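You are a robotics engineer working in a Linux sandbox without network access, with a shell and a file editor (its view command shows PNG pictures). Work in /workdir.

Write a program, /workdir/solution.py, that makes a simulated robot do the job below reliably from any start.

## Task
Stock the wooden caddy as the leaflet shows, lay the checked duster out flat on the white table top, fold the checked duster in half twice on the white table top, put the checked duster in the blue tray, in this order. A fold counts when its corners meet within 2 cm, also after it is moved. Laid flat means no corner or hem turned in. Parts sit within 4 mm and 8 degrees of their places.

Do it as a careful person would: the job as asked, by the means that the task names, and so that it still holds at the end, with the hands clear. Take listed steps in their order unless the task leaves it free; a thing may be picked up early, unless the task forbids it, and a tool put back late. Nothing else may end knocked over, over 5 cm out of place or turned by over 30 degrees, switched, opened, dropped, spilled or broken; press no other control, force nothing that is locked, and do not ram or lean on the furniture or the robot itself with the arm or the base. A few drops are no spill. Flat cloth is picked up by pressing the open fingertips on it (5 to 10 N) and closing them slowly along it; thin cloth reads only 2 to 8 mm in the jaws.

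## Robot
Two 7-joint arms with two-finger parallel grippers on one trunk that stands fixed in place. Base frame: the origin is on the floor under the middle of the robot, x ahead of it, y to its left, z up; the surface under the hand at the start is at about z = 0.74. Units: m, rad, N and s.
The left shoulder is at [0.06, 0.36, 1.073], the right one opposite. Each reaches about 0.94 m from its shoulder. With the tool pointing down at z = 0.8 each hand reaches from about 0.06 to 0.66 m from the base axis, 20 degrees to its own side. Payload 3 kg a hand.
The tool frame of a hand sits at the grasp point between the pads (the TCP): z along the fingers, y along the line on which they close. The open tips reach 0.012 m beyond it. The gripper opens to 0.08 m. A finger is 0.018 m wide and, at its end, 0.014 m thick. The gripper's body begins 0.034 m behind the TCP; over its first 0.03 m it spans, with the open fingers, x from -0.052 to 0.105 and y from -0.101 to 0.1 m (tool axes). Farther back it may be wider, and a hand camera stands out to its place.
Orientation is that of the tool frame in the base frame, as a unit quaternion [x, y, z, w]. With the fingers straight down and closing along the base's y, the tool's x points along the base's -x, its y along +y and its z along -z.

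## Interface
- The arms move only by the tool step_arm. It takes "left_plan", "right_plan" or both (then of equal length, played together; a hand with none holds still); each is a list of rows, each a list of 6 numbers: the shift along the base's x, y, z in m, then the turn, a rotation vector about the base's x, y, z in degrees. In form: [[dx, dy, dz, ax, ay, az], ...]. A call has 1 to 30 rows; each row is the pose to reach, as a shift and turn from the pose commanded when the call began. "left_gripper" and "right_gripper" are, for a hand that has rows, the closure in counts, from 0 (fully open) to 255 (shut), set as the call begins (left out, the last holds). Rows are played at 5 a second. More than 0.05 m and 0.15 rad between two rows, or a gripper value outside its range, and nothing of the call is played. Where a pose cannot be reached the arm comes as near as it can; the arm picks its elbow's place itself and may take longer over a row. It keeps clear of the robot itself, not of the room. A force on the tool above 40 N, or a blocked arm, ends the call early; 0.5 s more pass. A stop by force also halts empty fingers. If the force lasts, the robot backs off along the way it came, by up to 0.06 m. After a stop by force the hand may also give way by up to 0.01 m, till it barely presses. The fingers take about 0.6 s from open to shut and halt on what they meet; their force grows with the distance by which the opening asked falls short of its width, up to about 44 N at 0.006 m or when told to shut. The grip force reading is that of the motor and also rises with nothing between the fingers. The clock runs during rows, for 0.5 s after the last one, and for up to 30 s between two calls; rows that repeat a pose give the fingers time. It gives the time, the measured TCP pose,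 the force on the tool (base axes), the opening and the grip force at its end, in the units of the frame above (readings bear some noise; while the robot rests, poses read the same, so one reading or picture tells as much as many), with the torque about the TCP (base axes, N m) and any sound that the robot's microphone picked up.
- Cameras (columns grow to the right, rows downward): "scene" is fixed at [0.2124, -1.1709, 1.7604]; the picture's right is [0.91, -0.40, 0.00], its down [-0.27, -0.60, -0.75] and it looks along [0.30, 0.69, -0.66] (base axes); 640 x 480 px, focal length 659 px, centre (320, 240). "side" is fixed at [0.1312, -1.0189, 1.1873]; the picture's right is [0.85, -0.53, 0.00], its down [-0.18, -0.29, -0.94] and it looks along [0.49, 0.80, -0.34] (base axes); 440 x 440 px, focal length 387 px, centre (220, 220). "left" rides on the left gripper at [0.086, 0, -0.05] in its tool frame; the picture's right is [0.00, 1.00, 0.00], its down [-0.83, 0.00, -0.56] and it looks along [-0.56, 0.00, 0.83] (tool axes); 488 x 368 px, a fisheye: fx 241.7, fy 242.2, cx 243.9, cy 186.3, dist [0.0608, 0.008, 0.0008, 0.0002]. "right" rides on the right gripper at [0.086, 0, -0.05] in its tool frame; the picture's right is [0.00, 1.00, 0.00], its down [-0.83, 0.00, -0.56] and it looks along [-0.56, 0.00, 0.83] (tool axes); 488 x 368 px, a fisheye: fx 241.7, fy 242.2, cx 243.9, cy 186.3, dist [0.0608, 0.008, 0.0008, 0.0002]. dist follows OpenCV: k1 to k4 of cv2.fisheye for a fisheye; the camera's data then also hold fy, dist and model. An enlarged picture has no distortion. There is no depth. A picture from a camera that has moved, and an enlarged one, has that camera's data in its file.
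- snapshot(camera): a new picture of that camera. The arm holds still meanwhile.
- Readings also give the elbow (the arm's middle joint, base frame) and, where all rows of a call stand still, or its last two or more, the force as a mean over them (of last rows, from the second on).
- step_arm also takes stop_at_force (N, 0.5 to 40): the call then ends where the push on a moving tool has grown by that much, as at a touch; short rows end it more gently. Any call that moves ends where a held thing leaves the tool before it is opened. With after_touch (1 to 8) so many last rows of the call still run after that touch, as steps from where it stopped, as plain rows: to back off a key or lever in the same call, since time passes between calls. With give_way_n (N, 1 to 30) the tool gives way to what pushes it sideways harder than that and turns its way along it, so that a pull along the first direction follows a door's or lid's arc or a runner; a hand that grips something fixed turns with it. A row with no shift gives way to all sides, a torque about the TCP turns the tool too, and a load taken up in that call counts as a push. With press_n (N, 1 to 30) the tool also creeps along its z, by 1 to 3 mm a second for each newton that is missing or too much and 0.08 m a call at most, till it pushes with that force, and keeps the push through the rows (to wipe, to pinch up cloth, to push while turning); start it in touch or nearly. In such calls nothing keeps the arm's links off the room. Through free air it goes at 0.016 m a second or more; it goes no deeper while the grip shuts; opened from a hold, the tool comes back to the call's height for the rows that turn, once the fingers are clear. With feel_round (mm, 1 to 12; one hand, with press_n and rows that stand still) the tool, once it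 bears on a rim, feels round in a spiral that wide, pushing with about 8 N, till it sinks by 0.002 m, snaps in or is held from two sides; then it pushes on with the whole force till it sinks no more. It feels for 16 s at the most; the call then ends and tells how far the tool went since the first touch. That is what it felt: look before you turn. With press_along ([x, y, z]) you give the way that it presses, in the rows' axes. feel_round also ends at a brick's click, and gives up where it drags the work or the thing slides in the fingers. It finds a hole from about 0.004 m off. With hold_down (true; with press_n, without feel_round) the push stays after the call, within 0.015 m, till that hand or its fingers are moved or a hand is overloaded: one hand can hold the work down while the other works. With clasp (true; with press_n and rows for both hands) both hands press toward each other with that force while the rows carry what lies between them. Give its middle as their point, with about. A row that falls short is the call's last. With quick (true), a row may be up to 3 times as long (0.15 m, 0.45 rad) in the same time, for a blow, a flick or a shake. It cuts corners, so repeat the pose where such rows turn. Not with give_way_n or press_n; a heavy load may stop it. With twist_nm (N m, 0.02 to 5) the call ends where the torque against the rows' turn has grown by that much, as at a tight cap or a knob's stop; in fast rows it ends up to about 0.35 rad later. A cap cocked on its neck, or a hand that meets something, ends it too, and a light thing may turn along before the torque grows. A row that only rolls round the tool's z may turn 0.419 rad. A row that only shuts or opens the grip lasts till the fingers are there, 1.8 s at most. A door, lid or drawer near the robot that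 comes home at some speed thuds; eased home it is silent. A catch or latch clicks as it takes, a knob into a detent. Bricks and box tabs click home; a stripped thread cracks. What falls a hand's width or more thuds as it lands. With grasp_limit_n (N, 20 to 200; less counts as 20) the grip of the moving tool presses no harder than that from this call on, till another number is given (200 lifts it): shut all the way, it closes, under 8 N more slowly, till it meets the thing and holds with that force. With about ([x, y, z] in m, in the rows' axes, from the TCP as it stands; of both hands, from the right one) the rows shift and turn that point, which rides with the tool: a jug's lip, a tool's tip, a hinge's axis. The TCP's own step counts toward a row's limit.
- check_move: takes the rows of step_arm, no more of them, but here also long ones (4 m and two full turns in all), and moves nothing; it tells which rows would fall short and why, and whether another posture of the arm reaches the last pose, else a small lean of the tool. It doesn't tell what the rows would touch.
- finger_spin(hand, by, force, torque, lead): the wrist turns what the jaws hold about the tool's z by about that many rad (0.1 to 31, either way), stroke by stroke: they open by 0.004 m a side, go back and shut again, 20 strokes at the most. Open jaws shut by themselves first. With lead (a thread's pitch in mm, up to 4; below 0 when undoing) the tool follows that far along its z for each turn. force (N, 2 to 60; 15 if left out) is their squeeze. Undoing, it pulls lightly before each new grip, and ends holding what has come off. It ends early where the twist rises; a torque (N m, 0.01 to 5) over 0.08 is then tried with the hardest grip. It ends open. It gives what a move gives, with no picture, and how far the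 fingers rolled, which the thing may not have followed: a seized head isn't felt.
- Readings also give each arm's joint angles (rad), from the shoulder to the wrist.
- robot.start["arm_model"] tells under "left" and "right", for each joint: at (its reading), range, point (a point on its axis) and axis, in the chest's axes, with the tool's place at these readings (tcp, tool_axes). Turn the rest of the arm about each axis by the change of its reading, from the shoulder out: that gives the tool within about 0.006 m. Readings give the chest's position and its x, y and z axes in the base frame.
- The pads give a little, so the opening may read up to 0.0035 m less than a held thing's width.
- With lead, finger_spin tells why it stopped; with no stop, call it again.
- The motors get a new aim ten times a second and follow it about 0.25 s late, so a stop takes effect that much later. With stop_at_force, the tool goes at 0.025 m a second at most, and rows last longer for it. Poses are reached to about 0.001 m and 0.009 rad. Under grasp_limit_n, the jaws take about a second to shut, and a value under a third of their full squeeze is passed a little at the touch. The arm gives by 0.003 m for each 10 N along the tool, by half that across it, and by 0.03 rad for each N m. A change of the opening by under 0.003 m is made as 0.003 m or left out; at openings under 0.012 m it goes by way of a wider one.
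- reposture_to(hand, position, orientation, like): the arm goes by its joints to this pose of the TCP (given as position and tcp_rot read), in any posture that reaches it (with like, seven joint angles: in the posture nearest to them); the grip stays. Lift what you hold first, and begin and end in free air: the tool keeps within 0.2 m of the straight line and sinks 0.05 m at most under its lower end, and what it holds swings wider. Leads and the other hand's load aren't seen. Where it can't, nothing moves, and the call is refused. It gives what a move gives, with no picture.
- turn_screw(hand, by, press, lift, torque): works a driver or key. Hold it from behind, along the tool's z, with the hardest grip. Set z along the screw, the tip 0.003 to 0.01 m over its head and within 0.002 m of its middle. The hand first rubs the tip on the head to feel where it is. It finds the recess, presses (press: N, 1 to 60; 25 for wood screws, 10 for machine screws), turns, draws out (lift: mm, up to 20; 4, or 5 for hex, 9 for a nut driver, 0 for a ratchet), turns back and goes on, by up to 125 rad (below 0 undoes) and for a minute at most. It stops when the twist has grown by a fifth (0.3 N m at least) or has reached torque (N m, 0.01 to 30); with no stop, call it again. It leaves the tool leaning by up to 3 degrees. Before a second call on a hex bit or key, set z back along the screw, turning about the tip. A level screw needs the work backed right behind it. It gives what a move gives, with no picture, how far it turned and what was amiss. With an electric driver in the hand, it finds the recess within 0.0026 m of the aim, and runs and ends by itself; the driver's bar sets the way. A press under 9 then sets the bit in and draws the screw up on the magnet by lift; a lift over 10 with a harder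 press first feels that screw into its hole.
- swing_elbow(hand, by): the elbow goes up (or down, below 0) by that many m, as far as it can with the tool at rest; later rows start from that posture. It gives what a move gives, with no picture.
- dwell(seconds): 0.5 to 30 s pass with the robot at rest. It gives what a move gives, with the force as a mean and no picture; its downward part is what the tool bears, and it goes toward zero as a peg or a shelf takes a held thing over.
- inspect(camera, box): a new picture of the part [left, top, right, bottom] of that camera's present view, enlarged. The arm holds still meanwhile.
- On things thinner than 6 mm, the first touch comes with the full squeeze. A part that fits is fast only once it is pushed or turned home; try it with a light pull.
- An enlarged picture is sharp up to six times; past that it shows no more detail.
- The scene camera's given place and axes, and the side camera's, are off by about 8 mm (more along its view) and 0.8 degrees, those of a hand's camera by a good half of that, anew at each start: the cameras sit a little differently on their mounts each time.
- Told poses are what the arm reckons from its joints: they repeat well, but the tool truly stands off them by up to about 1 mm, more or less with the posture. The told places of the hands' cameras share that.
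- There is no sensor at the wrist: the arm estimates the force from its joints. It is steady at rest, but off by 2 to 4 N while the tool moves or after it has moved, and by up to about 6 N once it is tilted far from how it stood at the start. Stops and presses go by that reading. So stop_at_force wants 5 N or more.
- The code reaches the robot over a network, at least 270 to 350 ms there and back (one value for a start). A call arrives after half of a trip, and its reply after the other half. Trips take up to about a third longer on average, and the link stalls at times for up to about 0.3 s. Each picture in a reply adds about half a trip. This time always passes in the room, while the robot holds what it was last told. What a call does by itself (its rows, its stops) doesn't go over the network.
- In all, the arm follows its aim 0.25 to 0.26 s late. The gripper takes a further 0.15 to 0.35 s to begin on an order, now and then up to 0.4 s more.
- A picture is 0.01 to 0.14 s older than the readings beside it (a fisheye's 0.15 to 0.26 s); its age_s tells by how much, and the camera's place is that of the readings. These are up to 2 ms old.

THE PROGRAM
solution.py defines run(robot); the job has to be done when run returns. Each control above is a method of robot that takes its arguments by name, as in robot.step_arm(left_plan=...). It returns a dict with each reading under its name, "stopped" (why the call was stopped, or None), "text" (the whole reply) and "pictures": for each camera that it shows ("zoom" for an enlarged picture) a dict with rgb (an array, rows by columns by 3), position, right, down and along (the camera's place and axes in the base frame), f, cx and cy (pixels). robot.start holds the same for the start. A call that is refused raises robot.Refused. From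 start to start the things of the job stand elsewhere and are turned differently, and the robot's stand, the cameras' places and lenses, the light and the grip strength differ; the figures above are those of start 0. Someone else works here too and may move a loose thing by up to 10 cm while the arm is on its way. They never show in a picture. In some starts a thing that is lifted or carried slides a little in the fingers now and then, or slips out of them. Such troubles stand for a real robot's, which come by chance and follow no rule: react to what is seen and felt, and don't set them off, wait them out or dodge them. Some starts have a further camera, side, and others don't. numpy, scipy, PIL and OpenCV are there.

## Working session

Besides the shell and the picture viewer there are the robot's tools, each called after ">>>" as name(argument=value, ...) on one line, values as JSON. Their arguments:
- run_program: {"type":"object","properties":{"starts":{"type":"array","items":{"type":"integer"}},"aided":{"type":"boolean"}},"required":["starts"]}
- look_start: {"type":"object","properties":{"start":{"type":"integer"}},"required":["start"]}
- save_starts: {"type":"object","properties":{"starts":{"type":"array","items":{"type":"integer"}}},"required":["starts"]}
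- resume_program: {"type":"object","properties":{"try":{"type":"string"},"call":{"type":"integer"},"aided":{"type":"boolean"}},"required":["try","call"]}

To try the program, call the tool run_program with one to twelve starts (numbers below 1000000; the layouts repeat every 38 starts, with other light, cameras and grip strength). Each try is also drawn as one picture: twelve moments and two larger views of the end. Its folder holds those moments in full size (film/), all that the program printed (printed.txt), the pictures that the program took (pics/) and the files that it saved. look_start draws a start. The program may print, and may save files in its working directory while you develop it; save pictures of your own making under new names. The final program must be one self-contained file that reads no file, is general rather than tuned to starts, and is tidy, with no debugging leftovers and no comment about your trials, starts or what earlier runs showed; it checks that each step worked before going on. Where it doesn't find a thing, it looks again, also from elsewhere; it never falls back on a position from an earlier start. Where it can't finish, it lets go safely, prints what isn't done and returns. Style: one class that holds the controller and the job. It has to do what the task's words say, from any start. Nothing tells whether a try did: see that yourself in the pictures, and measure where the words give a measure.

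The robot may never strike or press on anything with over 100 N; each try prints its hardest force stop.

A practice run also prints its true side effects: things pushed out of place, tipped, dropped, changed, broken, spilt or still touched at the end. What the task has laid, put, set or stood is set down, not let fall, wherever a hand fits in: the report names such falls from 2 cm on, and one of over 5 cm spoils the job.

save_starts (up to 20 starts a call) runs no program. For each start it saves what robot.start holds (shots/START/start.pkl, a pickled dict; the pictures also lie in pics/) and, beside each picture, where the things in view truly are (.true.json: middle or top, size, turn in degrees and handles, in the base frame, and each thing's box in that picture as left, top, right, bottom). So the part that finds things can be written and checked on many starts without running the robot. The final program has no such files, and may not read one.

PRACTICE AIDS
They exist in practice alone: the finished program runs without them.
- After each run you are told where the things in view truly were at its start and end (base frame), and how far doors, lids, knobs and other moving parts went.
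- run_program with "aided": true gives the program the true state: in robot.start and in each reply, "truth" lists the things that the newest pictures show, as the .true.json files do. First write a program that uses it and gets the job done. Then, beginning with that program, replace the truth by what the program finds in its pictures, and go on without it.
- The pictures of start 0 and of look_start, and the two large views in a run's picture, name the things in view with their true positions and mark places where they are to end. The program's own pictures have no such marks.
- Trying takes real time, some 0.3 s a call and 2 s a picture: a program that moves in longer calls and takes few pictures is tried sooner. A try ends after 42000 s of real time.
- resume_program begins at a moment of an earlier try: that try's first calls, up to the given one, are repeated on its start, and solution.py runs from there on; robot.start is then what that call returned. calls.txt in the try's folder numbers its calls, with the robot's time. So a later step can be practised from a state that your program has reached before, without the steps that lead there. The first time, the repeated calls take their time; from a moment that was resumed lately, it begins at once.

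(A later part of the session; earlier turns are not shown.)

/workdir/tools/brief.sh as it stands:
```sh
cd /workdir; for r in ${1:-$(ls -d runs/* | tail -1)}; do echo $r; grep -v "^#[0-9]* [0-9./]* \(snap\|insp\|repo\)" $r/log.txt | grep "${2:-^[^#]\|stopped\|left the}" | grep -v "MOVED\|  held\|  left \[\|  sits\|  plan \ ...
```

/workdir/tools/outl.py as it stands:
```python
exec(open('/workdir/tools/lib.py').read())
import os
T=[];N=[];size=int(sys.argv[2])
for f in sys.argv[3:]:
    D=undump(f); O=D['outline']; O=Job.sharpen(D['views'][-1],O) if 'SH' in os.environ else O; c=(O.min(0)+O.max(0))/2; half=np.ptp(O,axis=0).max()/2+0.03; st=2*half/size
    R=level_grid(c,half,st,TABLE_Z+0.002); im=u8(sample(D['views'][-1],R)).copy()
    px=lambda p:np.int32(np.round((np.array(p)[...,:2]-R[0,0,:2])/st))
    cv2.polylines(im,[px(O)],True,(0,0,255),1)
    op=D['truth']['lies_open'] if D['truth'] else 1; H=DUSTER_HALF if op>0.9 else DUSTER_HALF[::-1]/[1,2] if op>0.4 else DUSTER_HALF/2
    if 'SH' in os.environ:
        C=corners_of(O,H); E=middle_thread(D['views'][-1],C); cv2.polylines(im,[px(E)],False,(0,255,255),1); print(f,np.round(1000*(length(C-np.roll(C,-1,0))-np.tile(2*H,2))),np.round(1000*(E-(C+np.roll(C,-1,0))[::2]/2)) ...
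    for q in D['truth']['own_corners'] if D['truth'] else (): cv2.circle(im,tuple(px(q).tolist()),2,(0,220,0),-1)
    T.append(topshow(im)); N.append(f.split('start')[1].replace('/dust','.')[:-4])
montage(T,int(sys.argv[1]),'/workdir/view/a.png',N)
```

>>> resume_program(try="053_start0", call=476, aided=true)

```text
start 0: the program ran to its end; ended at 1224 s after 98 calls; force stops 0; side effects: none; picture: runs/055_start0/film.png
truly, at the start (base frame, m): wooden caddy middle [0.66, 0.216, 0.78], turned -86.0 degrees; white sleeving spool middle [0.523, 0.24, 0.762], turned -17.0 degrees; red sleeving spool middle [0.424, 0.304, 0.762], turned -158.0 degrees; yellow sleeving spool middle [0.492, 0.041, 0.762], turned -63.0 degrees; green sleeving spool middle [0.713, 0.41, 0.762], turned 6.0 degrees; blue terminal pot middle [0.446, 0.237, 0.764], turned -117.0 degrees; red terminal pot middle [0.526, 0.165, 0.764], turned -179.0 degrees; yellow terminal pot middle [0.65, 0.507, 0.764], turned 78.0 degrees; amber tape roll middle [0.53, 0.38, 0.749], turned -110.0 degrees; amber tape roll middle [0.468, 0.496, 0.749], turned 65.0 degrees; amber tape roll middle [0.574, 0.499, 0.749], turned 162.0 degrees; checked duster middle [0.627, -0.164, 0.765], its own corners [[0.549, -0.064, 0.743], [0.617, -0.151, 0.741], [0.72, -0.239, 0.741], [0.623, -0.098, 0.775]], 17% lying open; white table top top [0.723, -0.097, 0.74], turned -88.0 degrees; tray top [0.619, -0.489, 0.744], turned -104.0 degrees; blue tray middle [0.619, -0.489, 0.757], turned -104.0 degrees; caddy leaflet middle [0.916, 0.292, 0.873], turned -89.0 degrees
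truly, at the end (base frame, m): wooden caddy middle [0.664, 0.212, 0.78], turned -89.0 degrees; white sleeving spool middle [0.699, 0.304, 0.78], turned -11.0 degrees; red sleeving spool middle [0.699, 0.243, 0.78], turned -161.0 degrees; yellow sleeving spool middle [0.7, 0.181, 0.78], turned -67.0 degrees; green sleeving spool middle [0.7, 0.12, 0.78], turned -27.0 degrees; blue terminal pot middle [0.636, 0.306, 0.77], turned -95.0 degrees; red terminal pot middle [0.636, 0.248, 0.77], turned 171.0 degrees; yellow terminal pot middle [0.636, 0.193, 0.77], turned -13.0 degrees; amber tape roll middle [0.634, 0.123, 0.767], turned -139.0 degrees; amber tape roll middle [0.634, 0.124, 0.786], turned 20.0 degrees; amber tape roll middle [0.635, 0.124, 0.805], turned 122.0 degrees; checked duster middle [0.544, -0.203, 0.745], its own corners [[0.45, -0.125, 0.745], [0.45, -0.123, 0.741], [0.467, -0.105, 0.741], [0.464, -0.115, 0.75]], 26% lying open; white table top top [0.723, -0.097, 0.74], turned -88.0 degrees; tray top [0.596, -0.644, 0.744], turned -88.0 degrees
```

```bash
cd /workdir && tools/brief.sh; r=$(ls -d runs/* | tail -1); python3 tools/outl.py 6 210 $r/dust*
```

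```text
runs/055_start0
  DUSTER 1 [[0.446, -0.487], [0.436, -0.172], [0.435, -0.169], [0.444, -0.481]] adj [315.   3. 312.  10.] 0.764 0.49
  excess [ 6.4685 -2.0342 11.2533 -2.6435]
  lay 1.96 left right [ 0.5544 -0.1258  0.0449] True 1.5
  w [0.004, 0.0032]
  w [0.004, 0.0032]
  DUSTER 2 [[0.416, -0.047], [0.42, -0.046], [0.437, -0.037], [0.43, -0.038]] adj [ 5. 19. 11. 18.] 0.77 0.27
  excess [-3.2838 10.7498  5.4985 19.2676]
  w [0.0068, 0.006]
  w [0.0068, 0.0048]
  DUSTER 3 [[0.434, -0.119], [0.434, -0.118], [0.45, -0.109], [0.448, -0.111]] adj [ 4. 18.  9. 17.] 0.77 0.26
  excess [-3.6188  8.1407  5.409   6.9712]
  w [0.008, 0.0084]
  w [0.008, 0.0084]
  DUSTER 4 [[0.435, -0.118], [0.434, -0.117], [0.451, -0.107], [0.45, -0.11]] adj [ 4. 20. 10. 18.] 0.769 0.23
  excess [ -2.6018 -12.6339   6.2148   1.4575]
  w [0.0084, 0.0072]
  w [0.0084, 0.0072]
  DUSTER 5 [[0.432, -0.119], [0.432, -0.119], [0.449, -0.106], [0.448, -0.111]] adj [ 4. 21.  9. 18.] 0.765 0.25
  excess [  0.583  -10.2413   4.2712  12.5253]
  w [0.0074, 0.008]
  w [0.0074, 0.008]
  DUSTER 6 [[0.45, -0.125], [0.45, -0.123], [0.467, -0.105], [0.464, -0.115]] adj [ 4. 25. 14. 18.] 0.759 0.26
  excess [ 8.3951 -1.3378  1.28   14.3502]
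```

View /workdir/view/a.png

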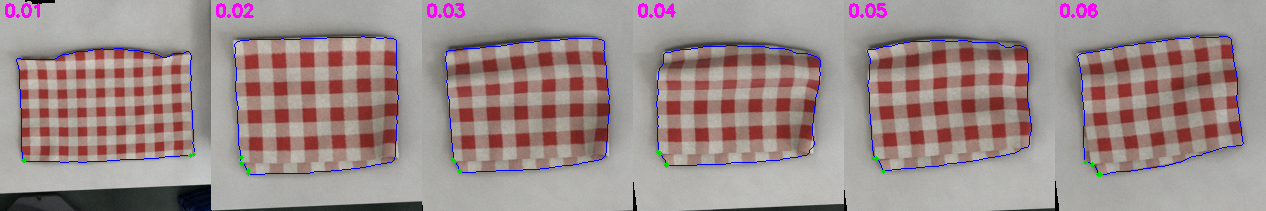

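```bash
cd /workdir && wc -l src/*.py dev/*.py && cat src/a_head.py src/b_geometry.py
```

```text
    73 src/a_head.py
   481 src/b_geometry.py
   320 src/c_control.py
   247 src/d_see.py
   254 src/e_parts.py
   266 src/f_stock.py
    54 src/g_look.py
   170 src/h_cloth.py
   152 src/i_flat.py
   107 src/j_fold.py
    85 dev/base.py
    22 dev/c1.py
    20 dev/c10.py
    31 dev/c11.py
    22 dev/c12.py
     9 dev/c13.py
     5 dev/c14.py
    11 dev/c15.py
    19 dev/c16.py
     9 dev/c17.py
    13 dev/c18.py
    16 dev/c19.py
    26 dev/c2.py
    19 dev/c3.py
    23 dev/c4.py
    25 dev/c5.py
    20 dev/c6.py
    22 dev/c7.py
    19 dev/c8.py
    19 dev/c9.py
    14 dev/cam.py
    12 dev/e1.py
    22 dev/e10.py
    21 dev/e11.py
    25 dev/e12.py
    18 dev/e2.py
    17 dev/e3.py
    21 dev/e4.py
    29 dev/e5.py
    15 dev/e6.py
    17 dev/e7.py
    21 dev/e8.py
    16 dev/e9.py
    15 dev/f1.py
    13 dev/h.py
    80 dev/hook.py
    47 dev/kin.py
     5 dev/r1.py
    16 dev/r2.py
    11 dev/r3.py
    22 dev/r4.py
     1 dev/states.py
  3017 total
"""Stock the caddy, lay the duster flat, fold it twice and put it in the tray.

Lengths are in metres and angles in radians, in the base frame unless said
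otherwise. A pose is a 4 x 4 matrix; a place on the table is (x, y, yaw).
"""
import itertools
from collections import namedtuple
from contextlib import suppress

import cv2
import numpy as np
from scipy import ndimage
from scipy.optimize import least_squares
from scipy.spatial.transform import Rotation

HANDS = ("left", "right")
OTHER = {"left": "right", "right": "left"}
SIDE = {"left": 1.0, "right": -1.0}
FULL_OPEN = 0.08
CAMERA_SEAT = np.array([0.086, 0.0, -0.05])
STAND_HALF = np.array([0.165, 0.51])
COLUMN_RADIUS = 0.1

TABLE_Z = 0.74
TABLE_HALF = np.array([0.352, 0.685])
WALL_GAP = 0.0
TRAY_HALF = np.array([0.145, 0.1175])
TRAY_HEIGHT = 0.035
TRAY_FLOOR = 0.004
LEAFLET_HALF_WIDTH = 0.21
LEAFLET_HEIGHT = 0.265
LEAFLET_SETBACK = 0.096
LEAFLET_DEPTH = 0.193

HUES = {"red": 2, "amber": 32, "yellow": 49, "green": 141, "blue": 221}
BOARD_HALF = np.array([0.066, 0.126])
BOARD_Z = TABLE_Z + 0.018
PEG_RADIUS, PEG_Z, DISC_RADIUS = 0.005, TABLE_Z + 0.07, 0.026
HOLE_RADIUS, HOLE_Z, DOT_RADIUS, DOT_X = 0.0173, TABLE_Z + 0.006, 0.0063, -0.056
POST_RADIUS, POST_Z, POST_XY = 0.014, TABLE_Z + 0.08, (-0.031, -0.088)
CARRY_Z = POST_Z + 0.02
JAW_PLAY = 0.011
SPINS = np.radians(np.arange(0, 360, 10))

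DUSTER_HALF = np.array([0.207, 0.157])
CHECK = 0.0375
HEAP_Z = TABLE_Z + 0.07
PINCH_Z = TABLE_Z + 0.014
THINNEST = 0.0012
TIP_SPAN, FOLD_SPAN, STACK_SPAN = 0.046, 0.07, 0.076
OVERHANG = 0.065
LONGEST_HANG = 0.5
DRAG = 0.06
EDGE_GAP = 0.025
HOVER = 0.08
GIVE = 0.00055

# A round part: its radius, the radius of its bore, its height, its outer rims as (radius, height),
# how high over its foot it is gripped, and the height at which it enters its seat.
Shape = namedtuple("Shape", "name radius bore height rims grip mouth")
SPOOL = Shape("spool", 0.022, 0.0058, 0.044, ((0.022, 0.0), (0.022, 0.044)), 0.033, PEG_Z)
POT = Shape("pot", 0.018, 0.0, 0.048, ((0.016, 0.002), (0.018, 0.039), (0.018, 0.048)), 0.041, BOARD_Z)
ROLL = Shape("tape roll", 0.027, 0.017, 0.019, ((0.027, 0.0), (0.027, 0.019)), 0.02, POST_Z)

# A part: where its foot is and which way its axis points. The leaflet's steps give that in the caddy's frame.
Part = namedtuple("Part", "colour shape spot axis", defaults=[(0.0, 0.0, 1.0)])
STOCK = (Part("green", SPOOL, (0.036, -0.093, BOARD_Z)), Part("yellow", SPOOL, (0.036, -0.031, BOARD_Z)),
         Part("red", SPOOL, (0.036, 0.031, BOARD_Z)), Part("white", SPOOL, (0.036, 0.093, BOARD_Z)),
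         Part("yellow", POT, (-0.028, -0.019, HOLE_Z)), Part("red", POT, (-0.028, 0.037, HOLE_Z)),
         Part("blue", POT, (-0.028, 0.093, HOLE_Z)),
         *(Part("amber", ROLL, (*POST_XY, BOARD_Z + below * ROLL.height)) for below in range(3)))


def unit(vector):
    """The vector (or each vector of an array) scaled to length one."""
    vector = np.asarray(vector, float)
    return vector / np.maximum(np.linalg.norm(vector, axis=-1, keepdims=True), 1e-12)


def length(vector):
    """The length of a vector, or of each vector of an array."""
    return np.linalg.norm(vector, axis=-1)


def heading(angle):
    """The level unit vector of a yaw angle."""
    return np.stack([np.cos(angle), np.sin(angle)], -1)


def bearing(vector):
    """The yaw angle of a level vector."""
    vector = np.asarray(vector)
    return np.arctan2(vector[..., 1], vector[..., 0])


def leftward(vector):
    """A level vector turned by a quarter turn to the left."""
    return np.stack([-vector[..., 1], vector[..., 0]], -1)


def wrap(angle):
    """The angle brought into -pi to pi."""
    return (angle + np.pi) % (2 * np.pi) - np.pi


def at_height(xy, z):
    """Level points with a height added."""
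    xy = np.asarray(xy, float)[..., :2]
    return np.concatenate([xy, np.broadcast_to(z, xy.shape[:-1])[..., None]], -1)


def to_base(place, points):
    """Points given in the frame of a place (or of many places), in the base frame."""
    place, points = np.asarray(place, float), np.asarray(points, float)
    ahead = heading(place[..., 2])
    xy = place[..., :2] + points[..., :1] * ahead + points[..., 1:2] * leftward(ahead)
    return xy if points.shape[-1] == 2 else at_height(xy, points[..., 2])


def to_local(place, points):
    """Level points of the base frame, in the frame of a place."""
    place = np.asarray(place, float)
    offset, ahead = np.asarray(points)[..., :2] - place[..., :2], heading(place[..., 2])
    return np.stack([(offset * ahead).sum(-1), (offset * leftward(ahead)).sum(-1)], -1)


def within(place, half, points):
    """Which points lie over the rectangle of these half sides at a place."""
    return (np.abs(to_local(place, points)) < half).all(-1)


def rigid(rotation, position):
    """The pose with this rotation matrix and position."""
    result = np.eye(4)
    result[:3, :3], result[:3, 3] = rotation, position
    return result


def upright(position, yaw=0.0):
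    """The pose at a position that is only turned about the vertical."""
    return rigid(Rotation.from_rotvec([0.0, 0.0, yaw]).as_matrix(), position)


def transform(frame, points):
    """Points carried along by a pose."""
    return np.asarray(points) @ frame[:3, :3].T + frame[:3, 3]


def tool_pose(position, yaw=0.0, lean=(0.0, 0.0)):
    """A hand with its fingers down, its camera facing yaw and its jaws closing across that.

    lean is a level vector: the fingers point that way, tilted by its length.
    """
    tilt = Rotation.from_rotvec([lean[1], -lean[0], 0.0]) * Rotation.from_rotvec([0.0, 0.0, yaw])
    return rigid(tilt.as_matrix() @ np.diag([-1.0, 1.0, -1.0]), position)


def camera_pose(eye, yaw, lean):
    """The tool pose, turned as in tool_pose, that has the hand's camera at eye."""
    pose = tool_pose(eye, yaw, lean)
    return rigid(pose[:3, :3], transform(pose, -CAMERA_SEAT))


def shifted(pose, up=0.0, level=(0.0, 0.0)):
    """The pose moved upward and along a level vector."""
    return rigid(pose[:3, :3], pose[:3, 3] + [level[0], level[1], up])


def turn_between(first, second):
    """The rotation vectors that take the first poses' axes to the second's."""
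    change = second[..., :3, :3] @ np.swapaxes(first[..., :3, :3], -1, -2)
    return Rotation.from_matrix(change.reshape(-1, 3, 3)).as_rotvec().reshape(change.shape[:-1])


def subdivide(paths, step, swing):
    """Paths (per hand: alternatives x waypoints) cut into short moves that keep in step."""
    pieces = {hand: [path[:, :1]] for hand, path in paths.items()}
    for k in range(1, next(iter(paths.values())).shape[1]):
        legs = {hand: (path[:, k, :3, 3] - path[:, k - 1, :3, 3], turn_between(path[:, k - 1], path[:, k]))
                for hand, path in paths.items()}
        count = 1 + int(max(max(length(shift).max() / step, length(turn).max() / swing)
                            for shift, turn in legs.values()))
        for hand, (shift, turn) in legs.items():
            for share in np.arange(1, count + 1) / count:
                poses = paths[hand][:, k - 1].copy()
                poses[:, :3, :3] = Rotation.from_rotvec(share * turn).as_matrix() @ poses[:, :3, :3]
                poses[:, :3, 3] += share * shift
                pieces[hand].append(poses[:, None])
    return {hand: np.concatenate(poses, 1) for hand, poses in pieces.items()}


def block(place, half, top, radius=0.0):
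    """An obstacle: a box with rounded upright edges that stands on the floor."""
    return np.array([*place, *half, radius, top], float)


def side_gap(obstacle, points):
    """The level distance of points from an obstacle, below zero inside it."""
    beyond = np.abs(to_local(obstacle[:3], points)) - obstacle[3:5]
    return length(np.maximum(beyond, 0)) + np.minimum(beyond.max(-1), 0) - obstacle[5]


def gap(obstacles, points):
    """The distance of points from the nearest obstacle, below zero inside one."""
    least = np.full(points.shape[:-1], 1.0)
    for obstacle in obstacles:
        near = points[..., 2] < obstacle[6] + 0.12
        aside, above = side_gap(obstacle, points[near]), points[near][:, 2] - obstacle[6]
        distance = np.hypot(np.maximum(aside, 0), np.maximum(above, 0)) + np.minimum(np.maximum(aside, above), 0)
        least[near] = np.minimum(least[near], distance)
    return least


def rectangle(half):
    """The corners of a rectangle about the origin, anticlockwise."""
    return np.array([[1, 1], [-1, 1], [-1, -1], [1, -1]]) * np.asarray(half, float)


def along_sides(corners, count=24):
    """Points spread over the sides of a polygon: the first of each side, then the second, and so on."""
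    return np.concatenate(np.linspace(corners, np.roll(corners, -1, 0), count))


def grid(*axes):
    """All combinations of the values on the axes, one a row."""
    return np.stack(np.meshgrid(*axes, indexing="ij"), -1).reshape(-1, len(axes))


def project(view, points):
    """The pixels at which a view shows points."""
    local = (np.asarray(points) - view["frame"][:3, 3]) @ view["frame"][:3, :3]
    if view["dist"] is None:
        scale = 1 / np.maximum(local[..., 2], 1e-4)
    else:
        radius = np.maximum(np.hypot(local[..., 0], local[..., 1]), 1e-9)
        angle = np.arctan2(radius, local[..., 2])
        scale = angle * np.polyval([*view["dist"][::-1], 1.0], angle ** 2) / radius
    return view["centre"] + view["focal"] * local[..., :2] * scale[..., None]


def sight_lines(view, pixels):
    """The directions in which a view's pixels look."""
    flat = (np.asarray(pixels, float) - view["centre"]) / view["focal"]
    if view["dist"] is None:
        local = unit(at_height(flat, 1.0))
    else:
        angles = np.linspace(0, 1.6, 800)
        angle = np.interp(length(flat), angles * np.polyval([*view["dist"][::-1], 1.0], angles ** 2), angles)
        local = at_height(unit(flat) * np.sin(angle)[..., None], np.cos(angle))
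    return local @ view["frame"][:3, :3].T


def ground(view):
    """Where the sight line of each pixel of a view meets the plane of the table."""
    rows, columns = view["image"].shape[:2]
    lines = sight_lines(view, np.stack(np.meshgrid(np.arange(columns), np.arange(rows)), -1))
    eye = view["frame"][:3, 3]
    return eye + lines * (TABLE_Z - eye[2]) / np.minimum(lines[..., 2:], -0.01)


def sample(view, points, image=None):
    """What a view (or an image made of it) shows at points; NaN where they are hidden."""
    image = view["image"] if image is None else image
    pixels = project(view, points).astype(np.float32)
    count = pixels.size // 2
    rows = np.resize(pixels, (count // 1024 + 1, 1024, 2))
    values = cv2.remap(image, rows, None, cv2.INTER_LINEAR, borderValue=(np.nan,) * 4)
    return values.reshape(-1, *image.shape[2:])[:count].reshape(*pixels.shape[:-1], *image.shape[2:])


def level_grid(centre, reach, step, z):
    """A square raster of points about a centre; columns run along x and rows along y."""
    ticks = np.arange(-round(reach / step), round(reach / step) + 1) * step
    return at_height(np.stack(np.meshgrid(ticks, ticks), -1) + np.asarray(centre)[:2], z)


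def lightness(image):
    """High on the table and on most things on it, low on the green walls and the dark floor."""
    red, green, blue = np.moveaxis(np.log(image + 8), -1, 0)
    return np.maximum(red, blue) - 5 * np.clip(np.minimum(green - red, 3 * (green - blue)), 0, 0.2)


def blueness(image):
    """High on what is blue."""
    return 2 * np.clip(np.log((image[..., 2] + 8) / (image[..., :2].max(-1) + 8)), 0, 0.5)


def tint(image, colour):
    """From 0 to 1: how clearly each pixel has a colour. White stands for any light grey."""
    hue, saturation, value = np.moveaxis(cv2.cvtColor(np.nan_to_num(image), cv2.COLOR_RGB2HSV), -1, 0)
    if colour == "white":
        share = np.clip((0.25 - saturation) / 0.1, 0, 1) * np.clip((value - 70) / 40, 0, 1)
    else:
        least = 0.25 if colour == "amber" else 0.35
        off = np.abs((hue - HUES[colour] + 180) % 360 - 180)
        share = np.clip((saturation - least) / 0.15, 0, 1) * np.clip((11 - off) / 4, 0, 1) * (value > 25)
    return np.where(np.isfinite(image[..., 0]), share, np.nan).astype(np.float32)


def redness(image):
    """High on what is red or pink, as three in four of the duster's checks are; about zero on the table."""
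    red, green, blue = np.moveaxis(np.log(image + 8), -1, 0)
    return red - green - np.abs(green - blue)


def reddish(image):
    """From 0 to 1: how clearly each pixel is red or pink, as three in four of the duster's checks are."""
    red, green, blue = np.moveaxis(np.log(image + 8), -1, 0)
    return np.clip((red - green - 1.5 * np.abs(green - blue) - 0.05) / 0.08, 0, 1)


def disc(radius):
    """A round brush of a radius in pixels."""
    return cv2.getStructuringElement(cv2.MORPH_ELLIPSE, (2 * radius + 1,) * 2)


def largest_patch(mask, reach):
    """The rows and columns of the border of a mask's largest patch, gaps of a reach (in pixels) closed."""
    borders, _ = cv2.findContours(cv2.morphologyEx(mask, cv2.MORPH_CLOSE, disc(reach)), cv2.RETR_EXTERNAL,
                                  cv2.CHAIN_APPROX_NONE)
    return tuple(max(borders, key=cv2.contourArea, default=np.zeros((0, 1, 2), int))[::-1, 0, ::-1].T)


def evenly(loop, step):
    """Points a step apart along a closed line, slightly smoothed."""
    loop = ndimage.gaussian_filter1d(loop, 1.5, axis=0, mode="wrap")
    loop = np.vstack([loop, loop[:1]])
    run = np.r_[0.0, np.cumsum(length(np.diff(loop, axis=0)))]
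    return np.transpose([np.interp(np.arange(0, run[-1], step), run, axis) for axis in loop.T])


def hull_line(outline):
    """The outline with its bays bridged."""
    hull = outline[cv2.convexHull(np.float32(outline), returnPoints=False)[:, 0]]
    return np.vstack([np.linspace(start, end, 1 + int(length(end - start) / 0.002), endpoint=False)
                      for start, end in zip(hull, np.roll(hull, -1, 0))])


def line_through(points):
    """The middle of points and the way, from the first toward the last, of the line that fits them best."""
    way = np.linalg.svd(points - points.mean(0), full_matrices=False)[2][0]
    return points.mean(0), way * np.sign(way @ (points[-1] - points[0]))


def crossing(first, second):
    """Where two level lines, each a point and a way, meet."""
    return first[0] + first[1] * np.linalg.lstsq(np.c_[first[1], -second[1]], second[0] - first[0], rcond=None)[0][0]


def tips_of(outline):
    """The tips of an outline, as rows of x, y, the yaw that each points to and its angle.

    A tip with square sides is taken to be where they meet, for a cream check there is not in the outline.
    """
    ahead, behind = (unit(np.roll(outline, -reach, 0) - outline) for reach in (25, -25))
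    angles, tips = (bearing(behind) - bearing(ahead)) % (2 * np.pi), []
    for k in np.flatnonzero((angles == ndimage.minimum_filter1d(angles, 51, mode="wrap")) & (angles < 2.35)):
        sides = [line_through(outline[(k + way * np.arange(9, 42)) % len(outline)]) for way in (1, -1)]
        corner, cosine = crossing(*sides), sides[0][1] @ sides[1][1]
        if abs(cosine) < 0.4 and length(corner - outline[k]) < 0.02:
            tips.append([*corner, bearing(-sides[0][1] - sides[1][1]), np.arccos(cosine)])
        else:
            tips.append([*outline[k], bearing(-ahead[k] - behind[k]), angles[k]])
    return np.reshape(tips, (-1, 4))


def tip_pinch(tip, other, by_hem):
    """Where a tip of cloth is pinched to pull it away from another spot: x, y, the yaw of the pull, the hand's turn.

    by_hem has a square corner pinched along its hem, if that runs to the spot; else a tip is pinched across itself.
    """
    off = wrap(bearing(tip[:2] - other[:2]) - tip[2])
    if by_hem and abs(tip[3] - np.pi / 2) < 0.3 and 0.45 < abs(off) < 1.3:
        pull = tip[2] + np.sign(off) * tip[3] / 2
        return np.array([*to_base([*tip[:2], pull], [-0.046, 0.018 * np.sign(off)]), pull, np.pi / 2])
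    return np.array([*to_base(tip[:3], [-0.046, 0.0]), tip[2], 0.0])


def sheet_fit(outline, half):
    """The place at which a rectangle of these half sides covers an outline and runs along most of it."""
    def rate(places, step):
        beyond = (np.abs(to_local(places[:, None], outline[::4])) - half).max(-1) / (step + 0.004)
        return np.exp(-beyond ** 2) - (beyond > 1)

    offsets = np.linspace(-0.05, 0.05, 11)
    places = grid(offsets, offsets, np.arange(0, np.pi, 0.05)) + [*(outline.min(0) + outline.max(0)) / 2, 0]
    return best_place(rate, places, 0.01, 0.001, length(half))[0]


def corners_of(outline, half):
    """The corners, anticlockwise, at which the four sides of a sheet meet; its first side spans half[0] twice."""
    outline = hull_line(outline)
    local = to_local(sheet_fit(outline, half), outline) / half
    sides = [line_through(outline[(local @ way > 0) & (np.abs(local @ leftward(way)) < 0.8 * (local @ way))])
             for way in heading(np.arange(4) * np.pi / 2)]
    return np.array([crossing(sides[k], sides[k - 3]) for k in range(4)])


def shortfall(outline, corners):
    """From points along the sides of a polygon, its very corners apart, the ways to an outline."""
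    ways = outline - along_sides(corners, 30)[4:-4, None]
    return ways[np.arange(len(ways)), length(ways).argmin(1)]


def lies_flat(outline, bow):
    """Whether an outline has the duster's whole size, all four corners and hems that are straight within bow."""
    corners = corners_of(outline, DUSTER_HALF)
    excess = length(corners - np.roll(corners, -1, 0)) - np.tile(2 * DUSTER_HALF, 2)
    print("  lies", np.round(np.r_[excess, length(shortfall(outline, corners)).max(), length(shortfall(hull_line(outline), corners)).max()] * 1000))
    return (np.abs(excess).max() < 0.016 and length(shortfall(outline, corners)).max() < bow + 0.008
            and length(shortfall(hull_line(outline), corners)).max() < bow)


def middle_thread(view, corners):
    """The ends of the thread that halves a sheet's first side: it has as many checks to either side of it."""
    sheet = np.linspace(np.linspace(*corners[:2], 201), np.linspace(*corners[:1:-1], 201), 100)
    stripes = np.nan_to_num(sample(view, at_height(sheet, TABLE_Z + 0.004), redness(view["image"])))
    stripes -= stripes.mean(1, keepdims=True)
    beats = np.exp(-2j * np.pi * np.outer(np.arange(5, 20, 0.05), np.linspace(0, 1, 201)))
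    waves = stripes * beats[np.abs(stripes @ beats.T).sum(0).argmax()]
    waves = ndimage.gaussian_filter1d(waves, 5 / length(corners[0] - corners[1]), axis=1, mode="constant")
    hems = np.exp(1j * np.angle(waves[10:-10, [0, -1]].sum(0))).sum()
    return np.array([sheet[row, 100] - CHECK * np.angle(waves[rows, 100].sum() / hems) / (2 * np.pi) * unit(corners[1] - corners[0])
                     for row, rows in ((0, slice(3, 15)), (-1, slice(-15, -3)))])


def tracks_of(grip, rows):
    """Each hand's rows of x, y, yaw and z, as a grip (each hand's place in it) goes along rows."""
    return {hand: np.c_[to_base(rows[:, :3], place[:2]), rows[:, 2] + place[2], rows[:, 3]]
            for hand, place in grip.items()}


def ring_mean(image, inner, outer):
    """At each pixel, the mean of an image between two radii (in pixels)."""
    distance = length(level_grid((0, 0), outer + 1, 1, 0))
    ring = np.clip(np.minimum(outer - distance, distance - inner) + 0.5, 0, 1)
    return cv2.filter2D(image, -1, ring / ring.sum())


def circle(centre, radius, count=40):
    """Points on a level circle."""
    return np.asarray(centre) + at_height(radius * heading(np.linspace(0, 2 * np.pi, count, endpoint=False)), 0.0)


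def rim(centre, radius, count=40):
    """Short strokes (pairs of points) along a level circle."""
    points = circle(centre, radius, count)
    return np.stack([points, points + 0.01 * at_height(leftward(points - centre), 0.0)], 1)


def pose_of(part):
    """The pose of a part (or of many), with z along its axis and y level."""
    axis = unit(part.axis)
    across = at_height(leftward(heading(bearing(axis))), 0.0)
    pose = np.tile(np.eye(4), (*axis.shape[:-1], 1, 1))
    pose[..., :3, :] = np.stack([np.cross(across, axis), across, axis, part.spot], -1)
    return pose


def middle_of(part):
    """The middle of a part."""
    return part.spot + unit(part.axis) * part.shape.height / 2


def flipped(part):
    """A part turned end over end."""
    return part._replace(spot=2 * middle_of(part) - part.spot, axis=-unit(part.axis))


def stands(part):
    """Whether a part stands upright on the table."""
    return part.axis[2] > 0.99 and part.spot[2] < TABLE_Z + 0.002


def hull_of(part, margin=0.003):
    """Points that span a part (or each of many)."""
    points = np.vstack([circle([0, 0, up + np.sign(up - 0.01) * margin], radius + margin, 24)
                        for radius, up in part.shape.rims])
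    pose = pose_of(part)
    return points @ np.swapaxes(pose[..., :3, :3], -1, -2) + pose[..., None, :3, 3]


def block_of(part):
    """A part as an obstacle."""
    rise, level, (_, radius, _, height, *_) = abs(part.axis[2]), length(part.axis[:2]), part.shape
    return block([*middle_of(part)[:2], bearing(part.axis)], (level * height / 2, (1 - rise) * radius),
                 middle_of(part)[2] + rise * height / 2 + level * radius, rise * radius)


def hull_of_block(obstacle, margin=0.003):
    """Points that span what stands of an obstacle above the table."""
    rounded = circle([0, 0, 0], obstacle[5] + margin, 12)[:, :2]
    outline = to_base(obstacle[:3], np.concatenate(along_sides(rectangle(obstacle[3:5]), 6)[:, None] + rounded))
    return np.vstack([at_height(outline, TABLE_Z), at_height(outline, obstacle[6] + margin)])


def covered(view, hulls):
    """The pixels of a view that convex bodies, each given by points, take up."""
    mask = np.zeros(view["image"].shape[:2], np.uint8)
    for points in hulls:
        pixels = np.clip(np.round(project(view, points)), -5000, 5000).astype(np.int32)
        cv2.fillConvexPoly(mask, cv2.convexHull(pixels), 1)
    return mask > 0


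def best_place(rate, places, step, finest, size):
    """Search from places, about step apart, for the one that rate(places, step) likes best.

    rate gives a row of marks for each place. Gives the place and its marks.
    """
    while True:
        marks = rate(places, step)
        order = np.argsort(-marks.sum(1))
        if step < finest:
            return places[order[0]], marks[order[0]]
        step /= 1.6
        nearby = grid(*[np.linspace(-step, step, 4)] * 3) / [1, 1, size]
        places = (places[order[:16], None] + nearby).reshape(-1, 3)


def fit_edges(view, strokes, pose, freedom, reaches=(6, 4, 2.5, 2)):
    """Move a body till its edges, given as strokes in its own frame, lie on those of a view.

    freedom tells how far it may shift along and turn about its own axes; reaches are in pixels.
    Gives its pose and the share of the strokes in sight that lie on an edge.
    """
    image, free = view["image"] - 0.55 * view["image"].mean(-1, keepdims=True), np.flatnonzero(freedom)

    def posed(amounts):
        change = np.zeros(6)
        change[free] = amounts * np.asarray(freedom)[free]
        return pose @ rigid(Rotation.from_rotvec(change[3:]).as_matrix(), change[:3])

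    def misses(amounts, points, edges, normals):
        return np.r_[((project(view, transform(posed(amounts), points)) - edges) * normals).sum(1), 0.3 * amounts]

    amounts = np.zeros(len(free))
    for reach in reaches:
        pixels, ticks = project(view, transform(posed(amounts), strokes)), np.arange(-reach, reach + 0.1, 0.25)
        normals = unit(leftward(pixels[:, 1] - pixels[:, 0]))
        ahead, behind = (cv2.remap(image, np.float32(pixels[:, :1] + (ticks + way)[:, None] * normals[:, None]),
                                   None, cv2.INTER_LINEAR, borderValue=(np.nan,) * 4) for way in (1.0, -1.0))
        steps = length(ahead - behind)
        seen, steps = np.isfinite(steps).all(1), np.nan_to_num(steps)
        peaks = ticks[steps.argmax(1)]
        weights = np.maximum(steps - 0.7 * steps.max(1, keepdims=True), 0) * (np.abs(ticks - peaks[:, None]) < 1.6)
        edges = pixels[:, 0] + (weights @ ticks / (weights.sum(1) + 1e-9))[:, None] * normals
        clear = seen & (steps.max(1) > 3.5) & (np.abs(peaks) < reach)
        best = least_squares(misses, amounts, args=(strokes[clear, 0], edges[clear], normals[clear]),
                             loss="cauchy", f_scale=reach / 8, max_nfev=20)
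        amounts = best.x
    return posed(amounts), (np.abs(best.fun[:clear.sum()]) < 0.7).sum() / max(seen.sum(), 0.3 * len(strokes))
```

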